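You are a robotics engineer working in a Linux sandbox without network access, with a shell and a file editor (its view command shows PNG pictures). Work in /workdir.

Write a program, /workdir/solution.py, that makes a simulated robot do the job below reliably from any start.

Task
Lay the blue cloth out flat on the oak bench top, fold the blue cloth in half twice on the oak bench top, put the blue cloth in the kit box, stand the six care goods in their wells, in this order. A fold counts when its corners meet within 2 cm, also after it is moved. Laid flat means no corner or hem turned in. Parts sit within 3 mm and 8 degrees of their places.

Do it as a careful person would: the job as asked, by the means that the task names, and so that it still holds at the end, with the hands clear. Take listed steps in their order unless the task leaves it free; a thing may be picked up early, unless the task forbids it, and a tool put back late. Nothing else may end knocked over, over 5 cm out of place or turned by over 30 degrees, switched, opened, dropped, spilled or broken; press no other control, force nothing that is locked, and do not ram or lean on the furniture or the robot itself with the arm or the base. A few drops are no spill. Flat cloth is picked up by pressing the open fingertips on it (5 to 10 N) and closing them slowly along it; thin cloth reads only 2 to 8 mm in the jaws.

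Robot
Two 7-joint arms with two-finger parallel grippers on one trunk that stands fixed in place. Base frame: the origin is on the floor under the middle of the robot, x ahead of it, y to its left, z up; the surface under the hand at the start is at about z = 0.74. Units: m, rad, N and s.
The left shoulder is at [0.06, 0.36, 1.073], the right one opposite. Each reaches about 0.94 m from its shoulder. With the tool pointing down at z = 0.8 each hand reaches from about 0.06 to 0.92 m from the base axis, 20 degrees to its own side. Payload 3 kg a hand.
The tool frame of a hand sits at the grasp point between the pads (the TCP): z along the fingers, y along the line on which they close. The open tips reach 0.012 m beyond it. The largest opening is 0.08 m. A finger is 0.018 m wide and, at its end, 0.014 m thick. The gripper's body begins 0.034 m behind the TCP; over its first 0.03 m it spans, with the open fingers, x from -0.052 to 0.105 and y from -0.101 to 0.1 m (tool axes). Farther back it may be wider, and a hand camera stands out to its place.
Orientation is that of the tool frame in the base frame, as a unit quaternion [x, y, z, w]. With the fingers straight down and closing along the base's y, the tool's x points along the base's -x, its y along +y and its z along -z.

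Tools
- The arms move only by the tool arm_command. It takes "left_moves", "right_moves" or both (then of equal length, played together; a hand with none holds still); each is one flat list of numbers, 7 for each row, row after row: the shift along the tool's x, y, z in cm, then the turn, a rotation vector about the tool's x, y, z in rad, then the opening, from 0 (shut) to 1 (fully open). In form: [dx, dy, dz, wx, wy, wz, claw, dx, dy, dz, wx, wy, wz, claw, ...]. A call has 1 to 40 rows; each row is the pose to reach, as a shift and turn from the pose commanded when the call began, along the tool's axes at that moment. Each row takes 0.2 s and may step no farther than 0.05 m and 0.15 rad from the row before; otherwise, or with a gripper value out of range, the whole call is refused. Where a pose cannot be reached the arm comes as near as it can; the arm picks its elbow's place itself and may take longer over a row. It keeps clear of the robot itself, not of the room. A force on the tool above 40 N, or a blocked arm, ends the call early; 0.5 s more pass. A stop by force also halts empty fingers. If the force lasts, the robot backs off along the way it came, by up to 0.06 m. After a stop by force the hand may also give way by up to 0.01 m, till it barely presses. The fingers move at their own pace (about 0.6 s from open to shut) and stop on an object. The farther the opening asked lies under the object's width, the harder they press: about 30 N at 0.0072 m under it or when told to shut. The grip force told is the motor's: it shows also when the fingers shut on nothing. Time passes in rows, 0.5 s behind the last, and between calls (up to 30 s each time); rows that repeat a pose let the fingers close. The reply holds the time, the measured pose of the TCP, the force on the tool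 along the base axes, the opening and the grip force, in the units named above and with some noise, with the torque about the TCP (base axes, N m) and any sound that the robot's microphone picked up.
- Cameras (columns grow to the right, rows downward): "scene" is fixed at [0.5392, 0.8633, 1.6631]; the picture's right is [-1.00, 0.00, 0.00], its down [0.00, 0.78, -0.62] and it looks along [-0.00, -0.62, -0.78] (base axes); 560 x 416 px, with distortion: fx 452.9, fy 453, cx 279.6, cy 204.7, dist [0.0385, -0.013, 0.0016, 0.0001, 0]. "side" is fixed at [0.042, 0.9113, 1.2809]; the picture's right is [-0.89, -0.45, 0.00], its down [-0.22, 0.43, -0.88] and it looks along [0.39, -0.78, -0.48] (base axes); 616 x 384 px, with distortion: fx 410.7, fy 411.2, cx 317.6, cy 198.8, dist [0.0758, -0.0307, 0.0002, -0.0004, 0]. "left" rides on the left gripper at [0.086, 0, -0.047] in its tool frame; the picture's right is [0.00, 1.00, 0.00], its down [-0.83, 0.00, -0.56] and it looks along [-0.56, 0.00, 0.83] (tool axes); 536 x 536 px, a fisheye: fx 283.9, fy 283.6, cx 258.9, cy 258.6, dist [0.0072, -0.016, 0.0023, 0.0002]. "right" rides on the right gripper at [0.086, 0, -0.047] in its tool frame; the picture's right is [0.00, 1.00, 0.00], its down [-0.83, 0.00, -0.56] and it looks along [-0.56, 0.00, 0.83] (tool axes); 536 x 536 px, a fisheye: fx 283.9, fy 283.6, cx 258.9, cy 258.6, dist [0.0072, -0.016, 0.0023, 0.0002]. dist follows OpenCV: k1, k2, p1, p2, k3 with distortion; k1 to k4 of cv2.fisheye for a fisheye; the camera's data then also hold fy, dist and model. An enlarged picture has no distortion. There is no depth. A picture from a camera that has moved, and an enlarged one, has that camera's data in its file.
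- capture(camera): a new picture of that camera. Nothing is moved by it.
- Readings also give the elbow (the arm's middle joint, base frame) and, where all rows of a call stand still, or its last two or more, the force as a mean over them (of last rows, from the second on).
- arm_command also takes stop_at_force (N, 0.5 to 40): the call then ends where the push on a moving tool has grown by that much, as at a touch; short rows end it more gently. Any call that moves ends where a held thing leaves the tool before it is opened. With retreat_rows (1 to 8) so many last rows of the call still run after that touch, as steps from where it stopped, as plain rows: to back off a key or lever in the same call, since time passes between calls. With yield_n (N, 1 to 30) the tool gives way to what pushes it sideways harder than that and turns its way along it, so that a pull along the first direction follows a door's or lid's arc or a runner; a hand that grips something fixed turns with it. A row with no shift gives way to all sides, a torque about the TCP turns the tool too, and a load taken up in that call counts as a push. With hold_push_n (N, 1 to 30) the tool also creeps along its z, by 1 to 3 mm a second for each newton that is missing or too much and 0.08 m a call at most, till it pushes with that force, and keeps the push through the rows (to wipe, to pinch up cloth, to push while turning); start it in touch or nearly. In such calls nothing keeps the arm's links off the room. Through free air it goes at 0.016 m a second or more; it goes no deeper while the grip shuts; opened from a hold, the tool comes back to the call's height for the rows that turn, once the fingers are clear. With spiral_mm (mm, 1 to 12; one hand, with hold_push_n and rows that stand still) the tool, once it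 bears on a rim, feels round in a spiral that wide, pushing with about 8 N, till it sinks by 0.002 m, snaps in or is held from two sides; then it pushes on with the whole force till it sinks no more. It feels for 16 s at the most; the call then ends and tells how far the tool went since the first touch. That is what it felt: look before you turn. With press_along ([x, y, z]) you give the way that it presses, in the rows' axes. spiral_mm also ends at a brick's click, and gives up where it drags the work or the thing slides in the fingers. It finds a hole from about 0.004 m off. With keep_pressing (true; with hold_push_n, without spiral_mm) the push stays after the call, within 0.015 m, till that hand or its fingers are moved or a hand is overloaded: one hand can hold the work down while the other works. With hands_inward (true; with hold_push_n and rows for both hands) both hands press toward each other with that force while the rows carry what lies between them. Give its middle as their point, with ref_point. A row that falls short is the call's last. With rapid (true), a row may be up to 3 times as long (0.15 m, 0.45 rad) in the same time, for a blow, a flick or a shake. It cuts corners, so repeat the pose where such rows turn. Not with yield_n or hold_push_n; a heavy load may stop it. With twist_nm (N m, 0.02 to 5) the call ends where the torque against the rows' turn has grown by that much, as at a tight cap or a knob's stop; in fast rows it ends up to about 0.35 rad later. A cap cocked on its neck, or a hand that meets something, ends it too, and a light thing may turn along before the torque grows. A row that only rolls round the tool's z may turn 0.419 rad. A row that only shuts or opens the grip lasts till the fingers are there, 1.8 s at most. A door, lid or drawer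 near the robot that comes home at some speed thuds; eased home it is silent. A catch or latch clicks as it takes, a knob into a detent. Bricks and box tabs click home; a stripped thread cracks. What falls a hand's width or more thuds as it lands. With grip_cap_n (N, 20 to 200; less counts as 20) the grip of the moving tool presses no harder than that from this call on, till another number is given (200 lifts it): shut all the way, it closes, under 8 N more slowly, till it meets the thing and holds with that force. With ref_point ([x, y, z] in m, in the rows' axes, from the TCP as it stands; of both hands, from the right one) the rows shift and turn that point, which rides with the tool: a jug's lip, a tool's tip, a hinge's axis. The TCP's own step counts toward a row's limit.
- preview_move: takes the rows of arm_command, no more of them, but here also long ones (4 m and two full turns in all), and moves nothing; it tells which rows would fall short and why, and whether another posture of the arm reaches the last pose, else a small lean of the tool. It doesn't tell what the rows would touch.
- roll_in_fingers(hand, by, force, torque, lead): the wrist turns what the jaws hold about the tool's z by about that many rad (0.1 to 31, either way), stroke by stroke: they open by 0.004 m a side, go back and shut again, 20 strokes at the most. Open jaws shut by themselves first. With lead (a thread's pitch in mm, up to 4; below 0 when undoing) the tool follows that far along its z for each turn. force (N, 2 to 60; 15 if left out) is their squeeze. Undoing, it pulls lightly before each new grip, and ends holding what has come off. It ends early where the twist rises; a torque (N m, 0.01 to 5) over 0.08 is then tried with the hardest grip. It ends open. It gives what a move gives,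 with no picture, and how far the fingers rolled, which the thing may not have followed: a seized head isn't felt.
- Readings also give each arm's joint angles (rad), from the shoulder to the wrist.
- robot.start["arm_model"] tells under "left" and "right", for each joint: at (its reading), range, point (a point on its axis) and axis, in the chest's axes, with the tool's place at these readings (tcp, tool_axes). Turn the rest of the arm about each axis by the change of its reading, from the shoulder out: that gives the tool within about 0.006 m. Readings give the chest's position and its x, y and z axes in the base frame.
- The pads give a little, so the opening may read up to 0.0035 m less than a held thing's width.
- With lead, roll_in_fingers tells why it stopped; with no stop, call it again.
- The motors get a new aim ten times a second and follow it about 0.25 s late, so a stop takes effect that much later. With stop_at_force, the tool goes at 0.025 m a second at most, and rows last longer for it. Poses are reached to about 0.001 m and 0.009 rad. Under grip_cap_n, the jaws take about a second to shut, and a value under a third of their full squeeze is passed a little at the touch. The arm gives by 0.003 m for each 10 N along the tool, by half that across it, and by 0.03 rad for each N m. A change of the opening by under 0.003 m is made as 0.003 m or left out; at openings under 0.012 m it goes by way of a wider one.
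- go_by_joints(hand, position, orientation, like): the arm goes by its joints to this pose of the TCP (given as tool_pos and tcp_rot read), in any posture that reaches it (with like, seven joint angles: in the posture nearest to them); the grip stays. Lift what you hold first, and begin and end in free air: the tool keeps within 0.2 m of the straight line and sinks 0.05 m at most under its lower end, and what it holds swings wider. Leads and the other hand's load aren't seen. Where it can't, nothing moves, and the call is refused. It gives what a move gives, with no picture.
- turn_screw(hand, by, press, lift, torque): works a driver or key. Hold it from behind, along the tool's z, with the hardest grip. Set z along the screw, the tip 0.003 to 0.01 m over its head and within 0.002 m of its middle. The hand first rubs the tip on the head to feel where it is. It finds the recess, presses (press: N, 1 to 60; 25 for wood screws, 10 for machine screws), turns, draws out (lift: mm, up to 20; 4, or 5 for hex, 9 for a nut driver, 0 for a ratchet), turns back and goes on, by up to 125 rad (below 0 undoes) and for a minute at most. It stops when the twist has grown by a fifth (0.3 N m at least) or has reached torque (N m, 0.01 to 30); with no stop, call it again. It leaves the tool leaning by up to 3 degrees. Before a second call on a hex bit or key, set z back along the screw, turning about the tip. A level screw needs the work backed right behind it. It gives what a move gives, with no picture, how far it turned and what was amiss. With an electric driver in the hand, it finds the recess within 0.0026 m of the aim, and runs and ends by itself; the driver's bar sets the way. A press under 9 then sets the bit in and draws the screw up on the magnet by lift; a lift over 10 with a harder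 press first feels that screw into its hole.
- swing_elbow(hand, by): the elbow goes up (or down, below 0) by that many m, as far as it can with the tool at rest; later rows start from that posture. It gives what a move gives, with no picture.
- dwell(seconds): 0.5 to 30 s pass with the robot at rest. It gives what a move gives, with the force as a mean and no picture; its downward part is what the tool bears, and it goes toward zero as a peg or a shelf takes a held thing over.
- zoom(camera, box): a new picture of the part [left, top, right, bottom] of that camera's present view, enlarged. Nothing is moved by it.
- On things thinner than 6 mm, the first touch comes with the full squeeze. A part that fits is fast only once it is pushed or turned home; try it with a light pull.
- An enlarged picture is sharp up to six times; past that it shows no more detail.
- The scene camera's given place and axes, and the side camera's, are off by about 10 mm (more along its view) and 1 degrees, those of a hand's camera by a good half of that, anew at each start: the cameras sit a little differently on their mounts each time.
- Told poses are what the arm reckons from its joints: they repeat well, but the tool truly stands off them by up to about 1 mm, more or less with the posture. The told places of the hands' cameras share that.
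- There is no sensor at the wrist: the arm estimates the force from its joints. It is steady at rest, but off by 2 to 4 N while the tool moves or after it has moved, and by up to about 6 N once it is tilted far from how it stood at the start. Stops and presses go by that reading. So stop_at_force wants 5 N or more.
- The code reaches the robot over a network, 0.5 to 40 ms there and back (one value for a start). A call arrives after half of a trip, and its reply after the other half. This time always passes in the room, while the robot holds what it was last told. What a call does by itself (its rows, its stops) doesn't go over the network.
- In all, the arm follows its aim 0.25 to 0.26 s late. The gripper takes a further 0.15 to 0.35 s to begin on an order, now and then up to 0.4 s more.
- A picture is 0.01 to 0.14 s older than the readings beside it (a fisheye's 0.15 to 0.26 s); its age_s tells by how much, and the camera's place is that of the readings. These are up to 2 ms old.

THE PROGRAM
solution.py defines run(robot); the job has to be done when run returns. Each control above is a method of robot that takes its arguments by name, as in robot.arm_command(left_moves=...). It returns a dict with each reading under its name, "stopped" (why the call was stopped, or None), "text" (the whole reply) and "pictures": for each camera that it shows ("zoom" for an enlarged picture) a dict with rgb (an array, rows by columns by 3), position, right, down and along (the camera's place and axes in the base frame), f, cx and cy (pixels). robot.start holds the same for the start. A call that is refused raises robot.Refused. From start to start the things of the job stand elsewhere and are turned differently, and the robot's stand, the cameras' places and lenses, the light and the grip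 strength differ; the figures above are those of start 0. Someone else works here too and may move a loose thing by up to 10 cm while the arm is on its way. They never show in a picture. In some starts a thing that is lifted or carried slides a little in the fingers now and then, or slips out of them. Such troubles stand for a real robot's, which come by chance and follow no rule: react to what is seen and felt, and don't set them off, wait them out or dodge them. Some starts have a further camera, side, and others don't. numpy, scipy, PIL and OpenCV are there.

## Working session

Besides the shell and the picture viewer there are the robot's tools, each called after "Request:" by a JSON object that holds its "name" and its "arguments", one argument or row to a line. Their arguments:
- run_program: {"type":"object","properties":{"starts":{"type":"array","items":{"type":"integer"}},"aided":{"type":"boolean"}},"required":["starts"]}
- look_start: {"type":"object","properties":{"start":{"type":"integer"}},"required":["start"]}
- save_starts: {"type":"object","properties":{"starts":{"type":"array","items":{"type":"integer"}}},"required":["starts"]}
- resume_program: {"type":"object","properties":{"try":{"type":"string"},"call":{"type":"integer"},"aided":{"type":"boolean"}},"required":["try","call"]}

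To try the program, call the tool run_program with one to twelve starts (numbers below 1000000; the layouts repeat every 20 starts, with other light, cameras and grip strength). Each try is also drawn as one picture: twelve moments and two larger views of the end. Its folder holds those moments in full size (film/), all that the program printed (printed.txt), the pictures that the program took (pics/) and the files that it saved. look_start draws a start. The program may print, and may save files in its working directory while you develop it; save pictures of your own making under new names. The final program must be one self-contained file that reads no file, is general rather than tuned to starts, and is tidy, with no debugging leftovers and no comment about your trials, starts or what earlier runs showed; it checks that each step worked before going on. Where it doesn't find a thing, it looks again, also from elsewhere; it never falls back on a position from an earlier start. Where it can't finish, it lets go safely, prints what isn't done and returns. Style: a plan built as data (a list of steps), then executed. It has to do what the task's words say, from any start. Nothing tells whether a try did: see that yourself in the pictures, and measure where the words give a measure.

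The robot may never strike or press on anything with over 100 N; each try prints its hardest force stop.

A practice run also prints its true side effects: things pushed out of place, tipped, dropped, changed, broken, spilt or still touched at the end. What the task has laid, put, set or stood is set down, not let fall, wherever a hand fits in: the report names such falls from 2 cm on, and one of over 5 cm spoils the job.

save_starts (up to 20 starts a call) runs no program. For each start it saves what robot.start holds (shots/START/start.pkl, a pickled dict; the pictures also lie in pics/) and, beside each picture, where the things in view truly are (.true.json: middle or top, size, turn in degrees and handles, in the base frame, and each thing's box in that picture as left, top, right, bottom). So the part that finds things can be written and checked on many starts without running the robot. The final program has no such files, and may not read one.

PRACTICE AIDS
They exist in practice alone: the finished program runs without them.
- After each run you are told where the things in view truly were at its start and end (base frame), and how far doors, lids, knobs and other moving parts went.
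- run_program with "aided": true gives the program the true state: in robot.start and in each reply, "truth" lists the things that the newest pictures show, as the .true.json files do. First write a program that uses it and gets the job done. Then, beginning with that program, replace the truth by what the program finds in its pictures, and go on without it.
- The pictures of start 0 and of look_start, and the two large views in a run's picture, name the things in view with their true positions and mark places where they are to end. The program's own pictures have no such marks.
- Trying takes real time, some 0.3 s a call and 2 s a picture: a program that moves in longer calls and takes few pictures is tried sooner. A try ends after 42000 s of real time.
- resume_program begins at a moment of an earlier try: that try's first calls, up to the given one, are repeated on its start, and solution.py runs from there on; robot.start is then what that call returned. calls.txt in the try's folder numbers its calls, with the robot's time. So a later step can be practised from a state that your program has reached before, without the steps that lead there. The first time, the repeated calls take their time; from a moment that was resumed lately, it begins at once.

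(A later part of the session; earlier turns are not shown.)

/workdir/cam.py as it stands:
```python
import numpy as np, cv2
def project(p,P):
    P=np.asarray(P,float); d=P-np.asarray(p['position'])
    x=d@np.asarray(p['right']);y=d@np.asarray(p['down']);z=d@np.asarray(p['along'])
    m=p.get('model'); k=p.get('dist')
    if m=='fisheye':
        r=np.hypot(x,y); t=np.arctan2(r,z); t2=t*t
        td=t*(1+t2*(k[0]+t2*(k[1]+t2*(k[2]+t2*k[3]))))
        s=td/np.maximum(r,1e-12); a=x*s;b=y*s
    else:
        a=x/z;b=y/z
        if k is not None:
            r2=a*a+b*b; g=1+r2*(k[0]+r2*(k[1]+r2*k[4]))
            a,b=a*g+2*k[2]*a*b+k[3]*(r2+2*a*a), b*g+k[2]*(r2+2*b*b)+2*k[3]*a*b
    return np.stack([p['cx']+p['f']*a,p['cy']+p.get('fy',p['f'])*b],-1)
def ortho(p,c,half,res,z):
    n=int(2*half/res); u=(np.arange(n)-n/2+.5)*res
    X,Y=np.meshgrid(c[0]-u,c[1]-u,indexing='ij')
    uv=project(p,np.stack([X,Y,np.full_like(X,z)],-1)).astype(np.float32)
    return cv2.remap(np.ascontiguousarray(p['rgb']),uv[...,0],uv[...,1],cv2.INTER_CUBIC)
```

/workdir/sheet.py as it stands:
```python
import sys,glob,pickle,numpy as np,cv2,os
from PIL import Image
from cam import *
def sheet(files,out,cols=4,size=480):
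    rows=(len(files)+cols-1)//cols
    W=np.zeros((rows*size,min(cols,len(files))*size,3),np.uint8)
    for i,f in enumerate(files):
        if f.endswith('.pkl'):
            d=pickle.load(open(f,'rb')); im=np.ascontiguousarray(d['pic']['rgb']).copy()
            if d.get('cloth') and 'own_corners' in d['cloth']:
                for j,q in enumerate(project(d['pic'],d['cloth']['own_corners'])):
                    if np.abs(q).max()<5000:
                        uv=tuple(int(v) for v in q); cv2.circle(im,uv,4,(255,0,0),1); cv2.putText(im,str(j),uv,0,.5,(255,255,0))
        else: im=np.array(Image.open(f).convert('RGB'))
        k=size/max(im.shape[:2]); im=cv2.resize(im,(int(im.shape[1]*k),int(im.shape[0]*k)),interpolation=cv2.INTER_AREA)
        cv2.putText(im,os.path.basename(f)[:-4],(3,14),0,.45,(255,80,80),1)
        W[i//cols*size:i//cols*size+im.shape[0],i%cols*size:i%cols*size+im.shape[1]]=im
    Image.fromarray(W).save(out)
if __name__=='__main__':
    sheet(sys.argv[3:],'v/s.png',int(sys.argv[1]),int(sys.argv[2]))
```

```bash
cd /workdir; for s in 7 2 4; do echo == $s; sed -e 's/real=[0-9]* //; s/stop=None //; s/ g=[0-9.]*//g; s/, /,/g' runs/004_start$s/log.txt | grep -v cornerhang | sed -n '3,30p' | cut -c1-190 | grep -v "R: [56] rows"; done; tail -n1 runs/004_start*/log.txt | grep -o "real=[0-9]*"; python3 sheet.py 4 400 runs/004_start[0369]/snap*top*
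```

```text
== 7
#3 LR: 29 rows clk=9.2 stop=stopped in row 11 (right hand): the arm was blocked; the commanded pos l=[0.4507,0.3242,0.8235] F=[1.0,-0.9,1.4] o=0.0029 r=[0.4809,-0.1793,1.0124] F=[-0.5,1.4,-0
#4 snap1 right hang ([[0.413,0.327,0.828],[0.482,0.322,0.766],[0.599,0.192,0.741],[0.58,0.395,0.741]],0.3,0.853,{})
#5 R: 12 rows clk=10.6 r=[0.4924,-0.1417,0.9785] F=[-1.5,1.7,-2.1] o=0.08
#6 snap2 right around ([[0.413,0.327,0.828],[0.482,0.322,0.766],[0.599,0.192,0.741],[0.58,0.395,0.741]],0.3,0.853,{})
#7 R: 1 rows clk=12.1 r=[0.4925,-0.1417,0.9781] F=[-1.5,1.7,-1.2] o=0.0
#8 snap3 right caught ([[0.413,0.327,0.828],[0.482,0.322,0.766],[0.599,0.192,0.741],[0.58,0.395,0.741]],0.3,0.853,{})
#9 LR: 10 rows clk=14.8 l=[0.5291,0.3263,1.25] F=[-1.5,-0.4,-1.7] o=0.003 r=[0.5292,-0.0865,1.2503] F=[-0.7,0.3,-0.9] o=0.0
#10 snap4 side both ([[0.512,0.343,1.226],[0.555,0.308,1.219],[0.533,0.326,1.036],[0.612,0.294,1.104]],0.1,1.284,{})
#11 L: 1 rows clk=16.4 l=[0.5291,0.3266,1.2502] F=[-1.2,-0.7,-1.4] o=0.08
#12 LR: 11 rows clk=19.1 l=[0.5003,0.3808,1.0499] F=[-3.7,-1.0,0.5] o=0.08 r=[0.531,0.0501,1.4] F=[0.1,-0.5,-1.3] o=0.0
#13 R: 10 rows clk=21.6 r=[0.5306,0.0504,1.3995] F=[-1.3,0.7,-0.5] o=0.0
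#21 R: 8 rows clk=28.8 r=[0.5307,0.05,1.3998] F=[-1.2,0.6,-1.3] o=0.0
#23 L: 10 rows clk=30.7 stop=stopped in row 7 (left hand): the force on the tool passed its limit a l=[0.5837,0.3303,0.8543] F=[-2.8,-0.5,-0.8] o=0.08
#24 snap10 left around ([[0.658,0.229,0.741],[0.581,0.35,0.742],[0.535,0.343,0.741],[0.655,0.243,0.741]],0.22,0.801,{})
#25 L: 1 rows clk=32.2 l=[0.5842,0.3302,0.8543] F=[-2.6,-1.7,1.2] o=0.0
#26 snap11 left caught ([[0.658,0.229,0.741],[0.581,0.35,0.742],[0.535,0.343,0.741],[0.655,0.243,0.741]],0.22,0.801,{})
#27 LR: 9 rows clk=34.7 l=[0.5492,0.4248,1.1197] F=[-0.2,-1.1,0.7] o=0.0 r=[0.5507,0.055,1.1199] F=[-0.9,1.1,0.0] o=0.0
#28 snap12 side spread ([[0.658,0.229,0.741],[0.581,0.35,0.742],[0.535,0.343,0.741],[0.655,0.243,0.741]],0.22,0.801,{})
#29 snap13 scene spread ([[0.658,0.229,0.741],[0.581,0.35,0.742],[0.535,0.343,0.741],[0.655,0.243,0.741]],0.22,0.801,{})
#30 LR: 17 rows clk=38.8 l=[0.3187,0.4253,0.7759] F=[0.2,1.5,0.3] o=0.0 r=[0.319,0.0565,0.7756] F=[-0.5,-0.7,0.5] o=0.0
#31 snap14 side laid ([[0.658,0.229,0.741],[0.581,0.35,0.742],[0.535,0.343,0.741],[0.655,0.243,0.741]],0.22,0.801,{})
#32 LR: 1 rows clk=40.1 l=[0.3189,0.4251,0.776] F=[0.2,1.5,0.4] o=0.0482 r=[0.319,0.0563,0.7755] F=[-0.4,-0.6,0.3] o=0.0482
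#33 LR: 15 rows clk=44.8 l=[0.5015,0.2429,1.0512] F=[-1.0,1.7,1.8] o=0.08 r=[0.5014,-0.1992,1.0497] F=[-0.6,1.3,-0.3] o=0.0482
#34 snap15 left top ([[0.658,0.229,0.741],[0.581,0.35,0.742],[0.535,0.343,0.741],[0.655,0.243,0.741]],0.22,0.801,{})
== 2
#3 LR: 29 rows clk=7.3 stop=stopped in row 11 (right hand): the arm was blocked; the commanded pos l=[0.473,0.3217,0.8205] F=[1.1,-0.1,0.7] o=0.0032 r=[0.47,-0.2315,1.0281] F=[2.2,-2.5,-0.5]
#4 snap1 right hang ([[0.442,0.328,0.835],[0.501,0.301,0.776],[0.487,0.253,0.766],[0.579,0.367,0.741]],0.23,0.855,{})
#5 R: 16 rows clk=8.4 stop=stopped in row 1 (right hand): the arm was blocked; the commanded pose r=[0.4702,-0.2318,1.0256] F=[2.7,-2.8,0.7] o=0.0799
#6 snap2 right around ([[0.442,0.329,0.835],[0.501,0.302,0.776],[0.487,0.253,0.766],[0.579,0.367,0.741]],0.22,0.855,{})
#7 R: 1 rows clk=9.2 stop=stopped in row 1 (right hand): the arm was blocked (forearm on somethi r=[0.4698,-0.2322,1.0262] F=[1.8,-3.5,1.1] o=0.0
#8 snap3 right caught ([[0.442,0.328,0.835],[0.501,0.301,0.776],[0.487,0.253,0.766],[0.579,0.367,0.741]],0.23,0.855,{})
#9 LR: 10 rows clk=11.8 l=[0.5307,0.3684,1.251] F=[-1.0,2.7,0.9] o=0.0032 r=[0.5296,-0.1288,1.2506] F=[1.0,-3.6,-1.2] o=0.0
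#10 snap4 side both ([[0.509,0.393,1.237],[0.551,0.348,1.229],[0.551,0.331,1.044],[0.546,0.319,1.119]],0.1,1.294,{})
#11 L: 1 rows clk=13.4 l=[0.531,0.3687,1.2498] F=[-1.1,1.9,1.4] o=0.0799
#12 LR: 11 rows clk=16.1 l=[0.4999,0.3802,1.0498] F=[-1.8,3.0,2.2] o=0.0799 r=[0.5291,0.0501,1.4003] F=[-0.3,-1.4,1.1] o=0.0
#13 R: 10 rows clk=18.7 r=[0.5295,0.0501,1.4002] F=[0.2,-2.7,0.5] o=0.0
#21 R: 8 rows clk=26.2 r=[0.5293,0.0502,1.4005] F=[0.0,-1.7,0.1] o=0.0
#23 L: 10 rows clk=28.2 stop=stopped in row 8 (left hand): the force on the tool passed its limit a l=[0.426,0.4531,0.8402] F=[-1.1,6.2,3.7] o=0.0799
#24 snap10 left around ([[0.637,0.359,0.741],[0.526,0.406,0.741],[0.41,0.412,0.741],[0.514,0.387,0.741]],0.27,0.785,{})
#25 L: 1 rows clk=29.6 l=[0.4265,0.452,0.8407] F=[-1.3,2.6,3.0] o=0.0
#26 snap11 left caught ([[0.637,0.359,0.741],[0.526,0.406,0.741],[0.41,0.412,0.741],[0.514,0.387,0.741]],0.27,0.785,{})
#27 LR: 10 rows clk=32.3 l=[0.55,0.3705,1.1205] F=[-0.8,2.5,1.0] o=0.0 r=[0.55,0.1104,1.12] F=[0.9,-2.5,-0.8] o=0.0
#28 snap12 side spread ([[0.637,0.359,0.741],[0.526,0.406,0.741],[0.41,0.412,0.741],[0.514,0.387,0.741]],0.27,0.785,{})
#29 snap13 scene spread ([[0.637,0.359,0.741],[0.526,0.406,0.741],[0.41,0.412,0.741],[0.514,0.387,0.741]],0.27,0.785,{})
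#30 LR: 17 rows clk=36.5 l=[0.3182,0.3722,0.7762] F=[0.2,3.2,0.5] o=0.0 r=[0.3204,0.1104,0.7747] F=[1.2,-1.4,-0.9] o=0.0
#31 snap14 side laid ([[0.637,0.359,0.741],[0.526,0.406,0.741],[0.41,0.412,0.741],[0.514,0.387,0.741]],0.27,0.785,{})
#32 LR: 1 rows clk=37.9 l=[0.3184,0.3721,0.7763] F=[-0.1,3.0,0.8] o=0.0482 r=[0.3203,0.1104,0.7748] F=[0.8,-1.5,-1.0] o=0.0479
#33 LR: 15 rows clk=42.7 l=[0.4997,0.2403,1.0502] F=[-1.7,1.7,0.1] o=0.0799 r=[0.4999,-0.1995,1.0506] F=[-2.4,-1.0,1.0] o=0.0479
#34 snap15 left top ([[0.637,0.359,0.741],[0.526,0.406,0.741],[0.41,0.412,0.741],[0.514,0.387,0.741]],0.27,0.785,{})
== 4
#3 LR: 29 rows clk=14.3 l=[0.5304,0.1211,1.4005] F=[-0.8,1.8,-5.0] o=0.0044 r=[0.5007,-0.1499,1.0005] F=[-4.8,0.1,-0.2] o=0.0799
#4 snap1 right hang ([[0.506,0.153,1.401],[0.559,0.1,1.375],[0.546,0.148,1.292],[0.596,0.086,1.235]],0.12,1.437,{})
#5 R: 9 rows clk=17.4 r=[0.5969,0.0855,1.2541] F=[-6.9,1.5,2.4] o=0.0799
#6 snap2 right around ([[0.506,0.152,1.401],[0.561,0.103,1.375],[0.545,0.167,1.291],[0.611,0.105,1.238]],0.11,1.438,{})
#7 R: 1 rows clk=19.7 r=[0.5966,0.0857,1.2544] F=[-6.5,0.3,2.0] o=0.0022
#8 snap3 right caught ([[0.506,0.152,1.401],[0.563,0.103,1.375],[0.512,0.149,1.272],[0.602,0.105,1.24]],0.09,1.438,{})
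#9 LR: 8 rows clk=21.8 l=[0.5305,0.1885,1.2495] F=[-2.0,1.1,-7.4] o=0.0044 r=[0.5297,0.051,1.2501] F=[-2.9,1.7,1.7] o=0.0022
#10 snap4 side both ([[0.518,0.225,1.238],[0.553,0.156,1.235],[0.481,0.085,1.155],[0.528,0.051,1.226]],0.18,1.289,{})
#11 L: 1 rows clk=23.8 l=[0.5304,0.189,1.2496] F=[-1.4,1.9,-6.9] o=0.0799
#12 LR: 11 rows clk=26.5 l=[0.4997,0.3798,1.0495] F=[-2.1,0.8,-7.4] o=0.0799 r=[0.5304,0.0496,1.4007] F=[-2.6,-0.7,0.2] o=0.0022
#13 R: 10 rows clk=29.0 r=[0.5305,0.0498,1.4005] F=[-1.6,0.6,-0.1] o=0.0022
#21 R: 8 rows clk=36.3 r=[0.5301,0.05,1.4008] F=[-3.2,0.2,-0.2] o=0.0022
#23 L: 8 rows clk=38.5 l=[0.5952,0.0601,1.1341] F=[-3.2,1.8,-10.0] o=0.0799
#24 snap10 left around ([[0.566,0.104,1.169],[0.598,0.057,1.115],[0.471,0.115,1.31],[0.523,0.045,1.378]],0.1,1.431,{})
#25 L: 1 rows clk=40.0 l=[0.5952,0.0598,1.1343] F=[-2.3,1.2,-9.9] o=0.0019
#26 snap11 left caught ([[0.568,0.102,1.169],[0.596,0.056,1.116],[0.472,0.116,1.311],[0.524,0.045,1.378]],0.1,1.431,{})
#27 LR: 11 rows clk=42.8 l=[0.6987,0.421,1.1196] F=[-0.5,-8.5,-4.3] o=0.0019 r=[0.6991,0.0601,1.1185] F=[-1.7,10.4,0.7] o=0.0022
#28 snap12 side spread ([[0.718,0.304,1.053],[0.695,0.435,1.108],[0.661,0.157,1.097],[0.696,0.055,1.095]],0.18,1.183,{})
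#29 snap13 scene spread ([[0.725,0.305,1.057],[0.695,0.435,1.108],[0.66,0.157,1.099],[0.696,0.055,1.095]],0.18,1.185,{})
#30 LR: 17 rows clk=46.7 l=[0.4731,0.4227,0.7735] F=[-0.3,-11.2,-2.7] o=0.0019 r=[0.4714,0.054,0.7764] F=[-0.7,12.9,1.6] o=0.0022
#31 snap14 side laid ([[0.535,0.308,0.741],[0.469,0.439,0.767],[0.394,0.167,0.782],[0.466,0.043,0.756]],0.3,0.818,{})
#32 LR: 1 rows clk=52.7 l=[0.4733,0.4226,0.7736] F=[-0.9,1.5,-5.1] o=0.0481 r=[0.4714,0.0538,0.7762] F=[-2.8,0.7,-0.6] o=0.0485
#33 LR: 15 rows clk=57.0 l=[0.6482,0.2469,1.0515] F=[-2.4,1.2,-1.4] o=0.0799 r=[0.4991,-0.2017,1.0521] F=[-0.9,0.9,0.3] o=0.0485
#34 snap15 left top ([[0.582,0.117,0.741],[0.546,0.158,0.741],[0.388,0.028,0.679],[0.508,0.04,0.741]],0.29,0.798,{})
real=840
real=847
real=900
real=347
real=722
real=922
real=801
real=412
real=857
```

View /workdir/runs/004_start7/film.png

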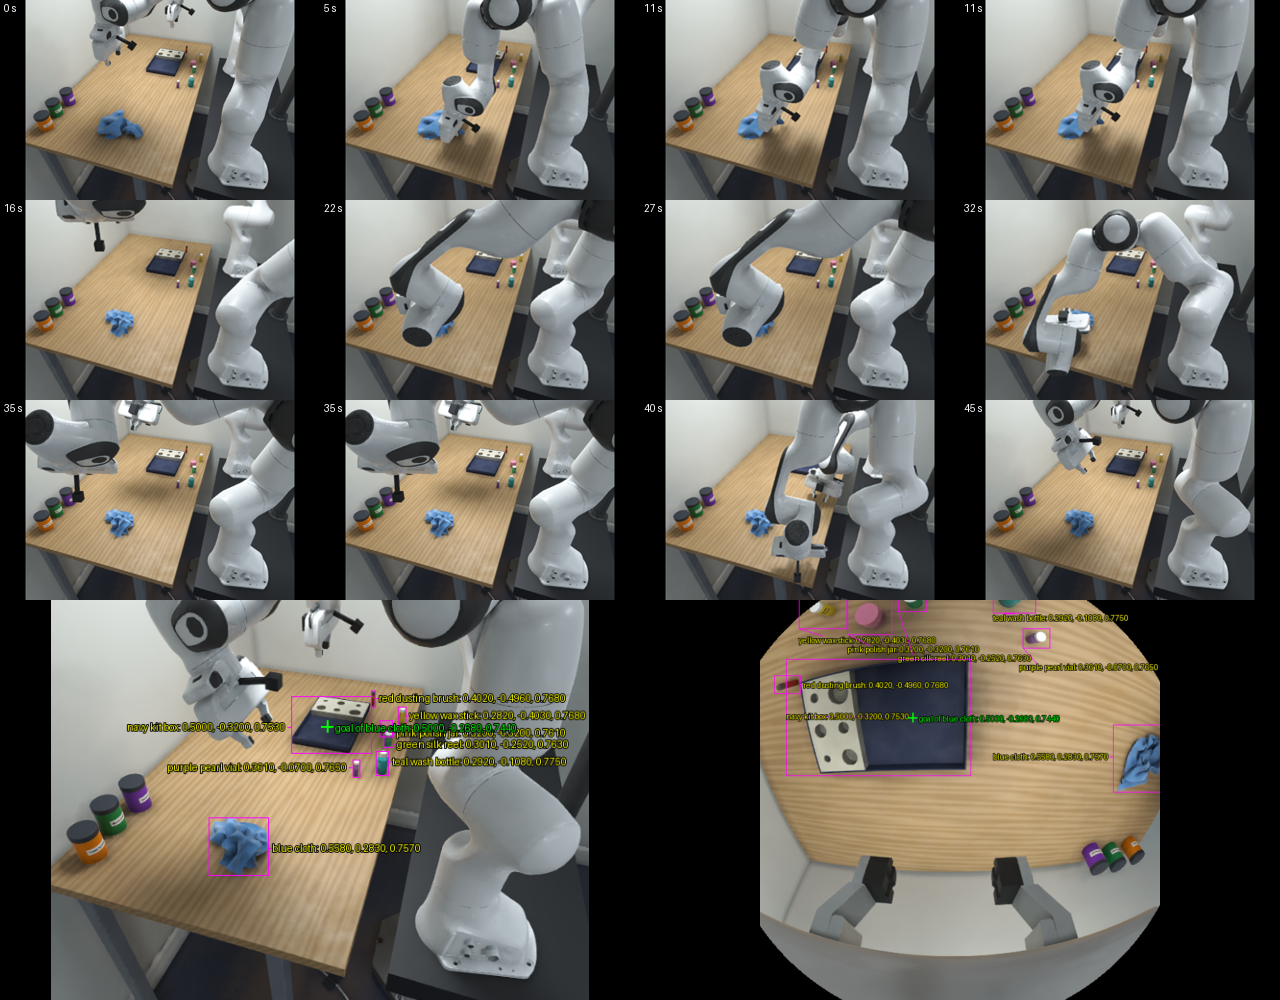

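View /workdir/v/s.png

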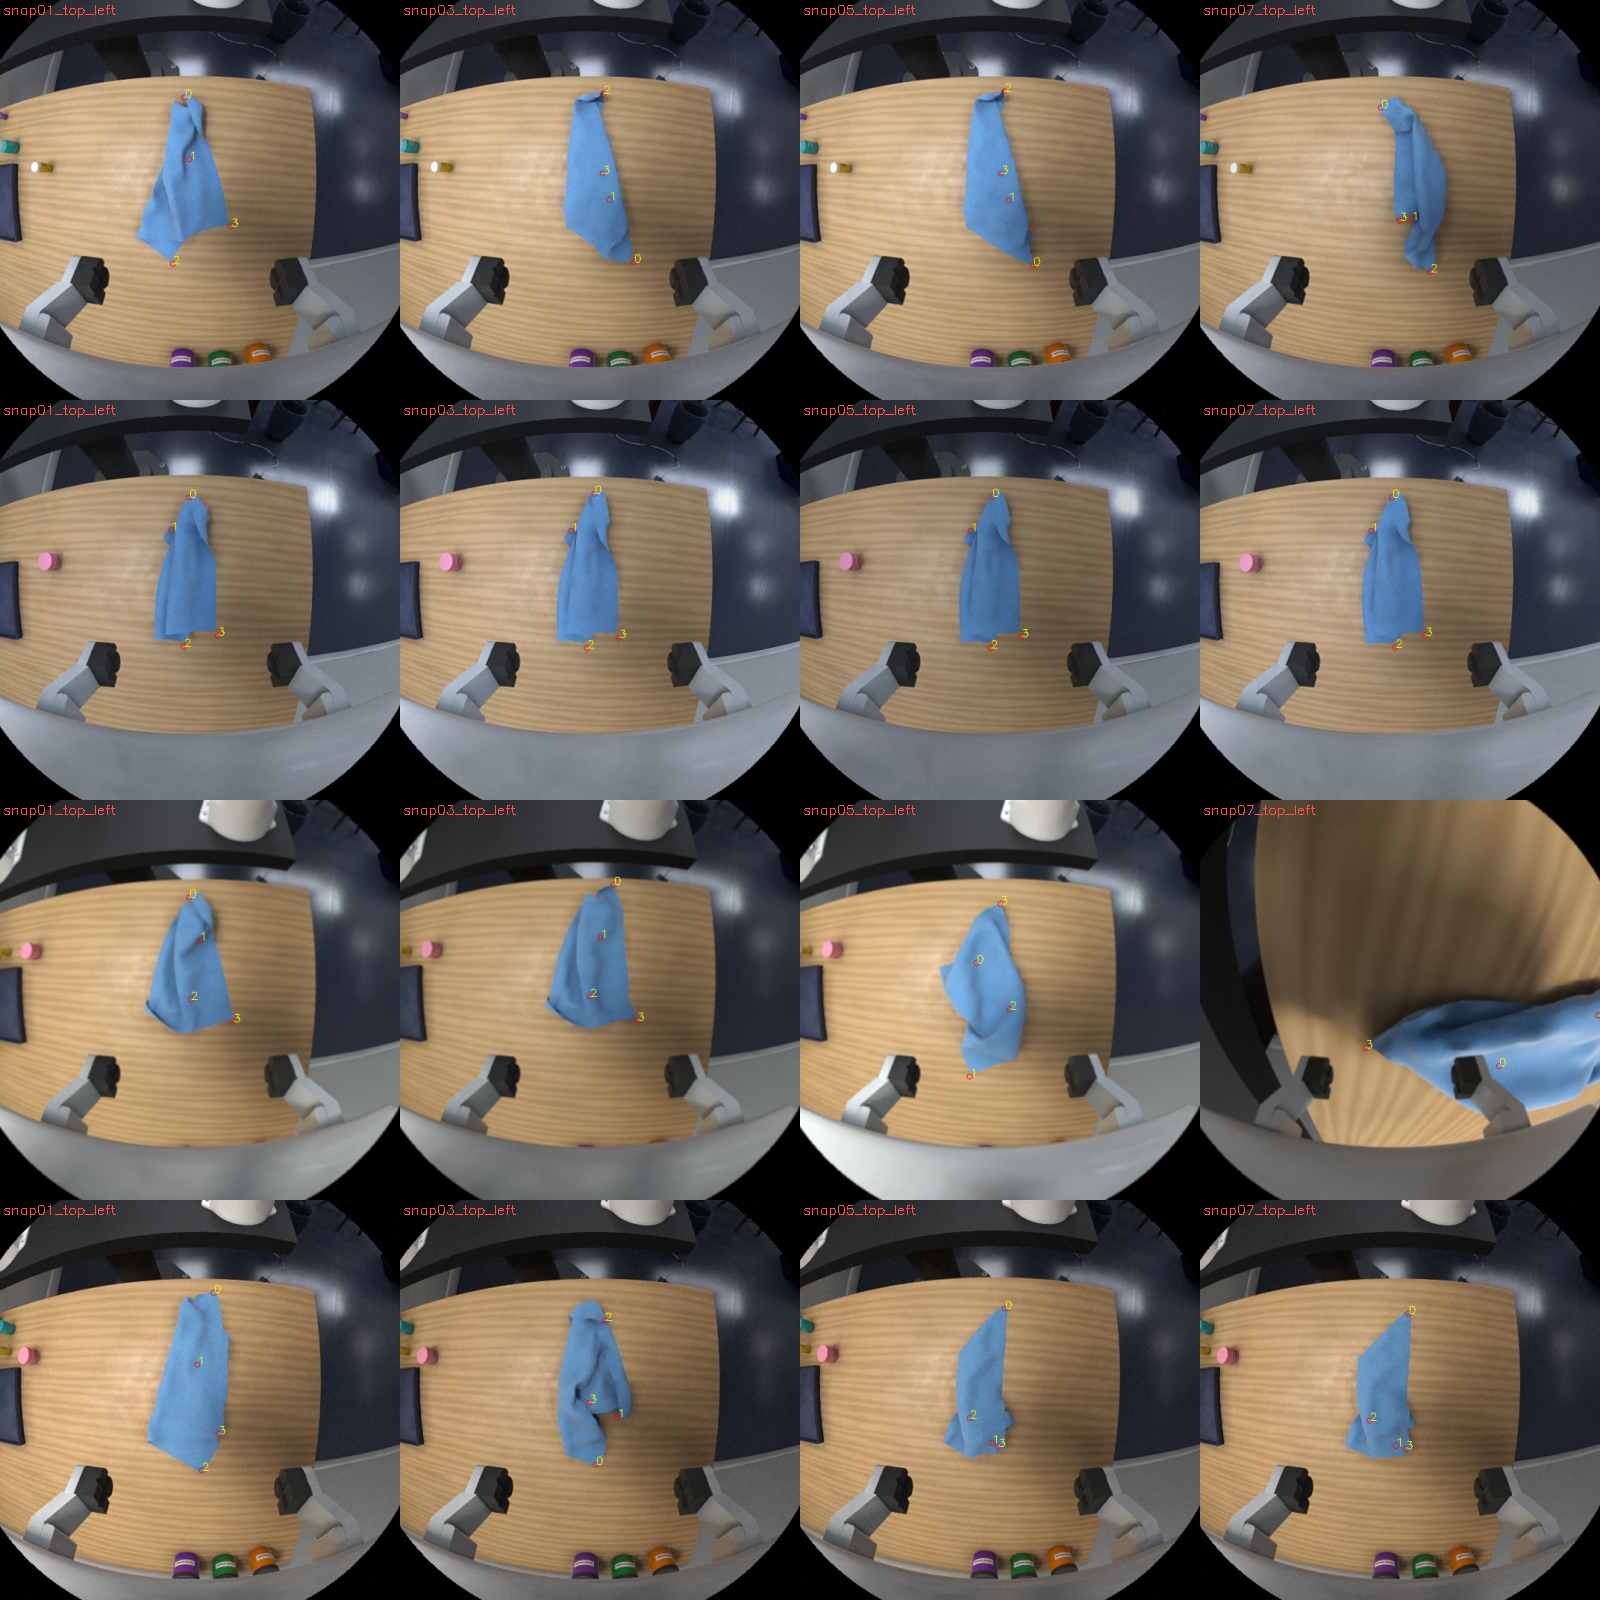

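```bash
cd /workdir; grep -h -B1 "left pinch" runs/004_start[0369]/log.txt | grep rows | cut -c1-130; grep -h -B2 "left pinch" runs/004_start0/log.txt | cut -c1-130|head -3; python3 - <<'E'
import pickle,glob
for s in (2,7,4,11,1):
    d=pickle.load(open(glob.glob(f'runs/004_start{s}/snap01*')[0],'rb'))['st']
    print(s,d['right_elbow'],d['right_joint angles'],d['right_tool_pos'],d['right_tcp_rot'])
E
python3 sheet.py 6 330 runs/004_start1/snap* runs/004_start11/snap0[2-3]* runs/004_start11/snap1[0-5]*; cp v/s.png v/s2.png
```

```text
#9 L: 13 rows real=284 clk=21.6 stop=None l=[0.6816, 0.2625, 0.7534] F=[-1.9, 0.3, 7.1] o=0.002 g=30.1
#17 L: 13 rows real=580 clk=42.8 stop=None l=[0.6813, 0.368, 0.7535] F=[-1.0, 1.0, 6.7] o=0.0056 g=3.3
#25 L: 13 rows real=696 clk=58.0 stop=None l=[0.6833, 0.3642, 0.7537] F=[0.4, -0.6, 6.6] o=0.002 g=29.9
#9 L: 13 rows real=362 clk=23.4 stop=None l=[0.6486, 0.3318, 0.7548] F=[-0.1, -0.2, 7.6] o=0.0 g=20.8
#17 L: 13 rows real=500 clk=39.2 stop=None l=[0.65, 0.3388, 0.755] F=[-0.1, -0.7, 6.8] o=0.0 g=21.5
#25 L: 13 rows real=659 clk=57.7 stop=None l=[0.6508, 0.3455, 0.7548] F=[-0.8, -1.1, 7.1] o=0.0 g=21.3
#9 L: 13 rows real=342 clk=24.7 stop=None l=[0.502, 0.309, 0.7537] F=[-0.5, -0.6, 5.3] o=0.0 g=23.5
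#17 L: 13 rows real=528 clk=44.7 stop=None l=[0.4997, 0.3157, 0.7533] F=[-0.4, -0.9, 6.9] o=0.0017 g=30.0
#25 L: 13 rows real=753 clk=65.0 stop=None l=[0.61, 0.2111, 0.7536] F=[-1.7, 1.7, 6.2] o=0.0 g=23.7
#9 L: 13 rows real=365 clk=25.2 stop=None l=[0.6441, 0.2634, 0.7535] F=[2.2, -1.5, 7.2] o=0.0021 g=8.7
#17 L: 13 rows real=611 clk=43.0 stop=None l=[0.633, 0.2551, 0.7536] F=[0.7, -1.1, 6.7] o=0.0015 g=33.0
#25 L: 13 rows real=806 clk=61.1 stop=None l=[0.5994, 0.2503, 0.7556] F=[0.7, 0.0, 6.2] o=0.0 g=25.8
#8 L: 8 rows real=205 clk=16.9 stop=None l=[0.6808, 0.2628, 0.7585] F=[-1.2, 0.0, 0.7] o=0.0283 g=0.1
#9 L: 13 rows real=284 clk=21.6 stop=None l=[0.6816, 0.2625, 0.7534] F=[-1.9, 0.3, 7.1] o=0.002 g=30.1
#10 snap2 left pinch real=286 ([[0.39, 0.283, 0.755], [0.507, 0.292, 0.742], [0.705, 0.26, 0.752], [0.634, 0.373, 0.741]], 0.35, 0
2 [0.0709, -0.6041, 1.29] [1.309, -0.935, -1.108, 2.948, 0.639, -0.171, -1.26] [0.47, -0.2315, 1.0281] [-0.272, 0.827, 0.274, 0.409]
7 [0.1609, -0.6091, 1.258] [1.656, -1.014, -1.306, 2.892, 0.588, -0.4, -1.288] [0.4809, -0.1793, 1.0124] [-0.286, 0.813, 0.283, 0.42]
4 [0.1519, -0.3479, 1.3862] [0.494, 0.037, -0.41, 2.662, 2.005, 1.421, -2.737] [0.5007, -0.1499, 1.0005] [-0.394, 0.574, 0.404, 0.593]
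11 [0.152, -0.348, 1.386] [0.501, 0.033, -0.415, 2.665, 2.005, 1.412, -2.733] [0.5, -0.1501, 1.0] [-0.394, 0.577, 0.403, 0.591]
1 [0.1701, -0.663, 1.0198] [1.662, -1.707, -1.698, 2.772, 0.34, -0.108, -2.079] [0.5, -0.1496, 1.0] [-0.392, 0.576, 0.406, 0.591]
```

View /workdir/v/s2.png

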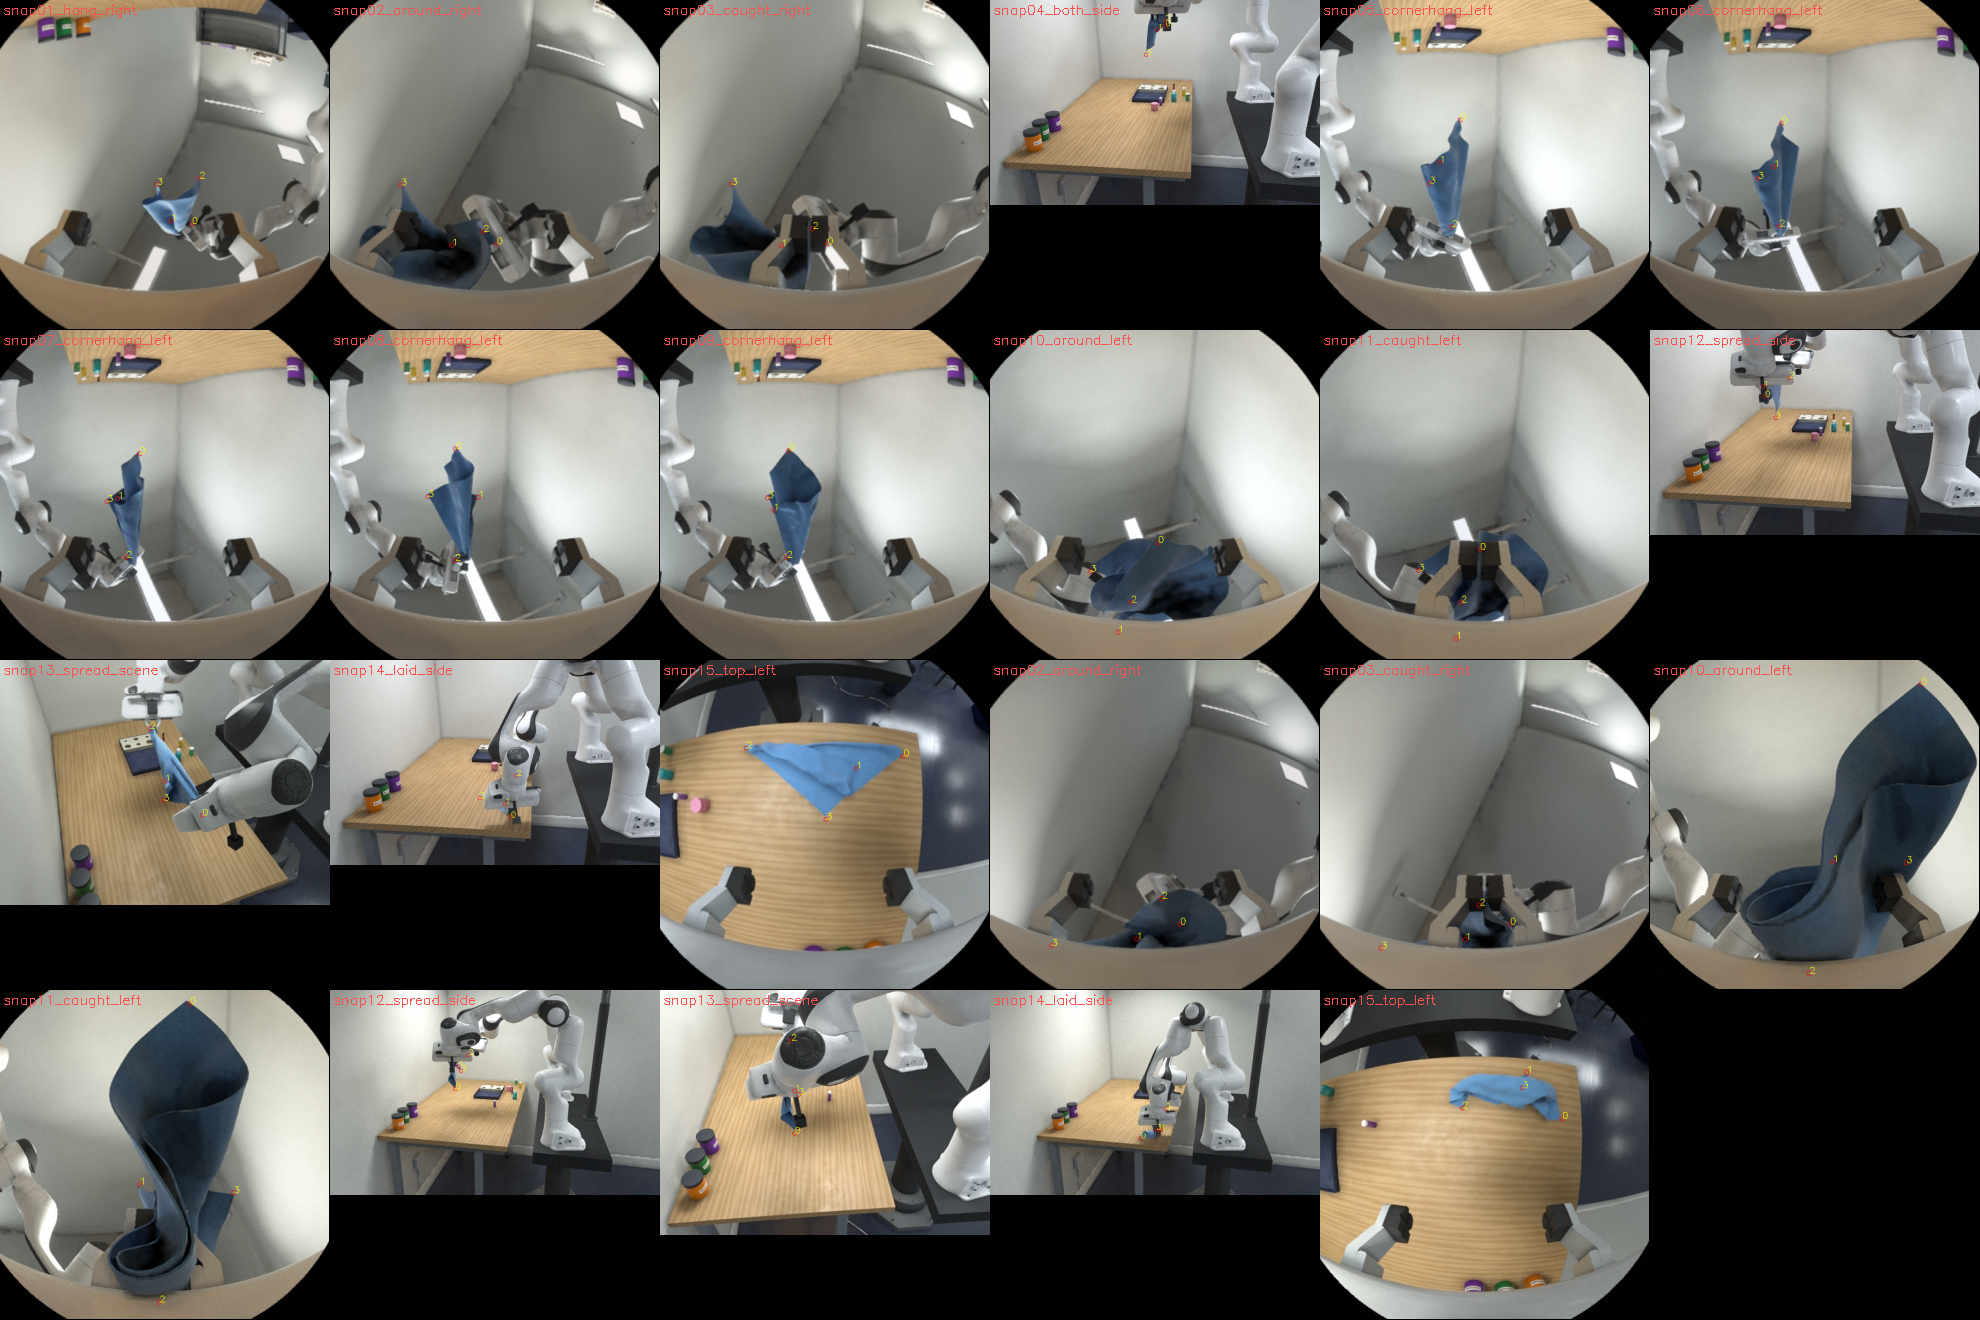

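```bash
cd /workdir; cat > kin.py <<'E'
import numpy as np,pickle
from scipy.spatial.transform import Rotation as Rot
from scipy.optimize import least_squares
st=pickle.load(open('shots/0/start.pkl','rb')); M=st['arm_model']; CH=np.array([0,0,1.073])
def fk(h,q):
    m=M[h]; R=np.eye(3); t=np.zeros(3); pts=[]
    for a,p,q0,qi in zip(m['axis'],m['point'],m['at'],q):
        pts.append(R@np.array(p)+t+CH)
        r=Rot.from_rotvec(np.array(a)/np.linalg.norm(a)*(qi-q0)).as_matrix()
        t=t+R@(np.array(p)-r@np.array(p)); R=R@r
    return R@np.array(m['tcp'])+t+CH, Rot.from_matrix(R@np.array(m['tool_axes']).T), pts
def down(yaw=0., pitch=0., roll=0.):
    return Rot.from_euler('z',yaw)*Rot.from_euler('y',-pitch)*Rot.from_euler('x',roll)*Rot.from_quat([0,1,0,0])
def ik(h,p,R,q0=None):
    m=M[h]; lo,hi=np.array(m['range']).T; q0=np.array(m['at']) if q0 is None else q0
    def f(q):
        P,Q,_=fk(h,q); return np.r_[(P-p)*10,(Q*R.inv()).as_rotvec()*2,(q-q0)*.01,q[2]*.02]
    r=least_squares(f,np.clip(q0,lo+.01,hi-.01),bounds=(lo,hi)); P,Q,pts=fk(h,r.x)
    return r.x,np.linalg.norm(P-p),(Q*R.inv()).magnitude(),pts
if __name__=='__main__':
    np.set_printoptions(precision=2,suppress=True)
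    for pitch in(0,.3,.5,.7,.9):
        for r in np.arange(.74,1.,.01):
            q,e,a,_=ik('right',np.array([.06+r,-.36,.755]),down(0,pitch))
            if e>.001 or q[3]<.55: print('pitch',pitch,'reach',round(r-.01,2),q);break
    for z in(.98,1.1,1.25,1.4):
      for r in(.65,.72,.8):
        for pitch in(1.2,1.57):
            q,e,a,pts=ik('right',np.array([.06+r,-.36,z]),down(0,pitch)); print(z,r,pitch,q,round(e,3),round(a,2),pts[3])
E
python3 kin.py; python3 sheet.py 6 300 runs/004_start4/snap0[1-5]* runs/004_start4/snap09*
```

```text
pitch 0 reach 0.79 [ 0.    1.46 -0.    0.49  0.    1.19 -0.  ]
pitch 0.3 reach 0.84 [ 0.    1.5  -0.01  0.51  0.01  0.84 -0.  ]
pitch 0.5 reach 0.87 [-0.    1.57  0.    0.47 -0.    0.59  0.  ]
pitch 0.7 reach 0.88 [-0.    1.62  0.    0.47 -0.    0.35  0.  ]
pitch 0.9 reach 0.88 [-0.    1.68  0.    0.48 -0.    0.09  0.  ]
0.98 0.65 1.2 [ 0.    0.39 -0.    2.31 -0.   -0.58  0.  ] 0.012 0.18 [ 0.26 -0.36  1.33]
0.98 0.65 1.57 [ 1.34  1.73 -1.39  2.28  0.29 -0.58  1.51] 0.026 0.38 [ 0.21 -0.08  1.01]
0.98 0.72 1.2 [ 0.    0.57 -0.    2.06 -0.   -0.58  0.  ] 0.008 0.11 [ 0.3  -0.36  1.3 ]
0.98 0.72 1.57 [-1.13  1.73  1.44  2.   -0.26 -0.58 -1.49] 0.023 0.32 [ 0.27 -0.61  1.01]
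0.98 0.8 1.2 [ 0.01  0.79 -0.02  1.72 -0.01 -0.57  0.02] 0.0 0.0 [ 0.34 -0.36  1.24]
0.98 0.8 1.57 [-0.85  1.73  1.48  1.62 -0.26 -0.58 -1.44] 0.018 0.21 [ 0.33 -0.54  1.02]
1.1 0.65 1.2 [ 0.01  0.19 -0.01  2.35 -0.   -0.58  0.  ] 0.001 0.02 [ 0.2  -0.36  1.37]
1.1 0.65 1.57 [ 0.02  0.19 -0.02  2.31 -0.   -0.58  0.  ] 0.024 0.35 [ 0.2  -0.36  1.37]
1.1 0.72 1.2 [ 0.02  0.36 -0.02  2.1  -0.01 -0.52  0.02] 0.0 0.0 [ 0.25 -0.36  1.34]
1.1 0.72 1.57 [ 0.01  0.4  -0.01  2.04 -0.   -0.58  0.  ] 0.021 0.29 [ 0.26 -0.36  1.33]
1.1 0.8 1.2 [ 0.01  0.56 -0.02  1.76 -0.02 -0.38  0.02] 0.0 0.0 [ 0.3  -0.36  1.3 ]
1.1 0.8 1.57 [ 0.    0.66 -0.    1.68 -0.   -0.58  0.  ] 0.017 0.19 [ 0.32 -0.36  1.27]
1.25 0.65 1.2 [ 0.01 -0.06 -0.01  2.24  0.01 -0.23 -0.01] 0.0 0.0 [ 0.12 -0.36  1.39]
1.25 0.65 1.57 [ 0.03  0.03 -0.03  2.25 -0.   -0.58  0.  ] 0.009 0.13 [ 0.15 -0.36  1.39]
1.25 0.72 1.2 [ 0.    0.14 -0.01  1.99 -0.03 -0.18  0.02] 0.0 0.0 [ 0.19 -0.36  1.37]
1.25 0.72 1.57 [ 0.    0.24 -0.    1.99 -0.   -0.58  0.  ] 0.007 0.09 [ 0.22 -0.36  1.36]
1.25 0.8 1.2 [-0.    0.38  0.    1.64 -0.   -0.08  0.  ] 0.0 0.0 [ 0.25 -0.36  1.34]
1.25 0.8 1.57 [ 0.    0.51 -0.    1.64 -0.   -0.58  0.  ] 0.001 0.01 [ 0.29 -0.36  1.31]
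1.4 0.65 1.2 [ 0.02 -0.16 -0.02  1.95 -0.01  0.15  0.01] 0.0 0.0 [ 0.09 -0.36  1.4 ]
1.4 0.65 1.57 [ 0.02 -0.07 -0.02  2.07  0.   -0.42 -0.01] 0.0 0.0 [ 0.12 -0.36  1.39]
1.4 0.72 1.2 [ 0.02  0.06 -0.02  1.69  0.    0.18 -0.  ] 0.0 0.0 [ 0.16 -0.36  1.38]
1.4 0.72 1.57 [ 0.02  0.14 -0.02  1.8  -0.01 -0.37  0.01] 0.0 0.0 [ 0.19 -0.36  1.37]
1.4 0.8 1.2 [ 0.01  0.35 -0.01  1.3   0.01  0.29 -0.01] 0.0 0.0 [ 0.25 -0.36  1.34]
1.4 0.8 1.57 [ 0.    0.41 -0.01  1.42 -0.02 -0.26  0.03] 0.0 0.0 [ 0.26 -0.36  1.33]
```

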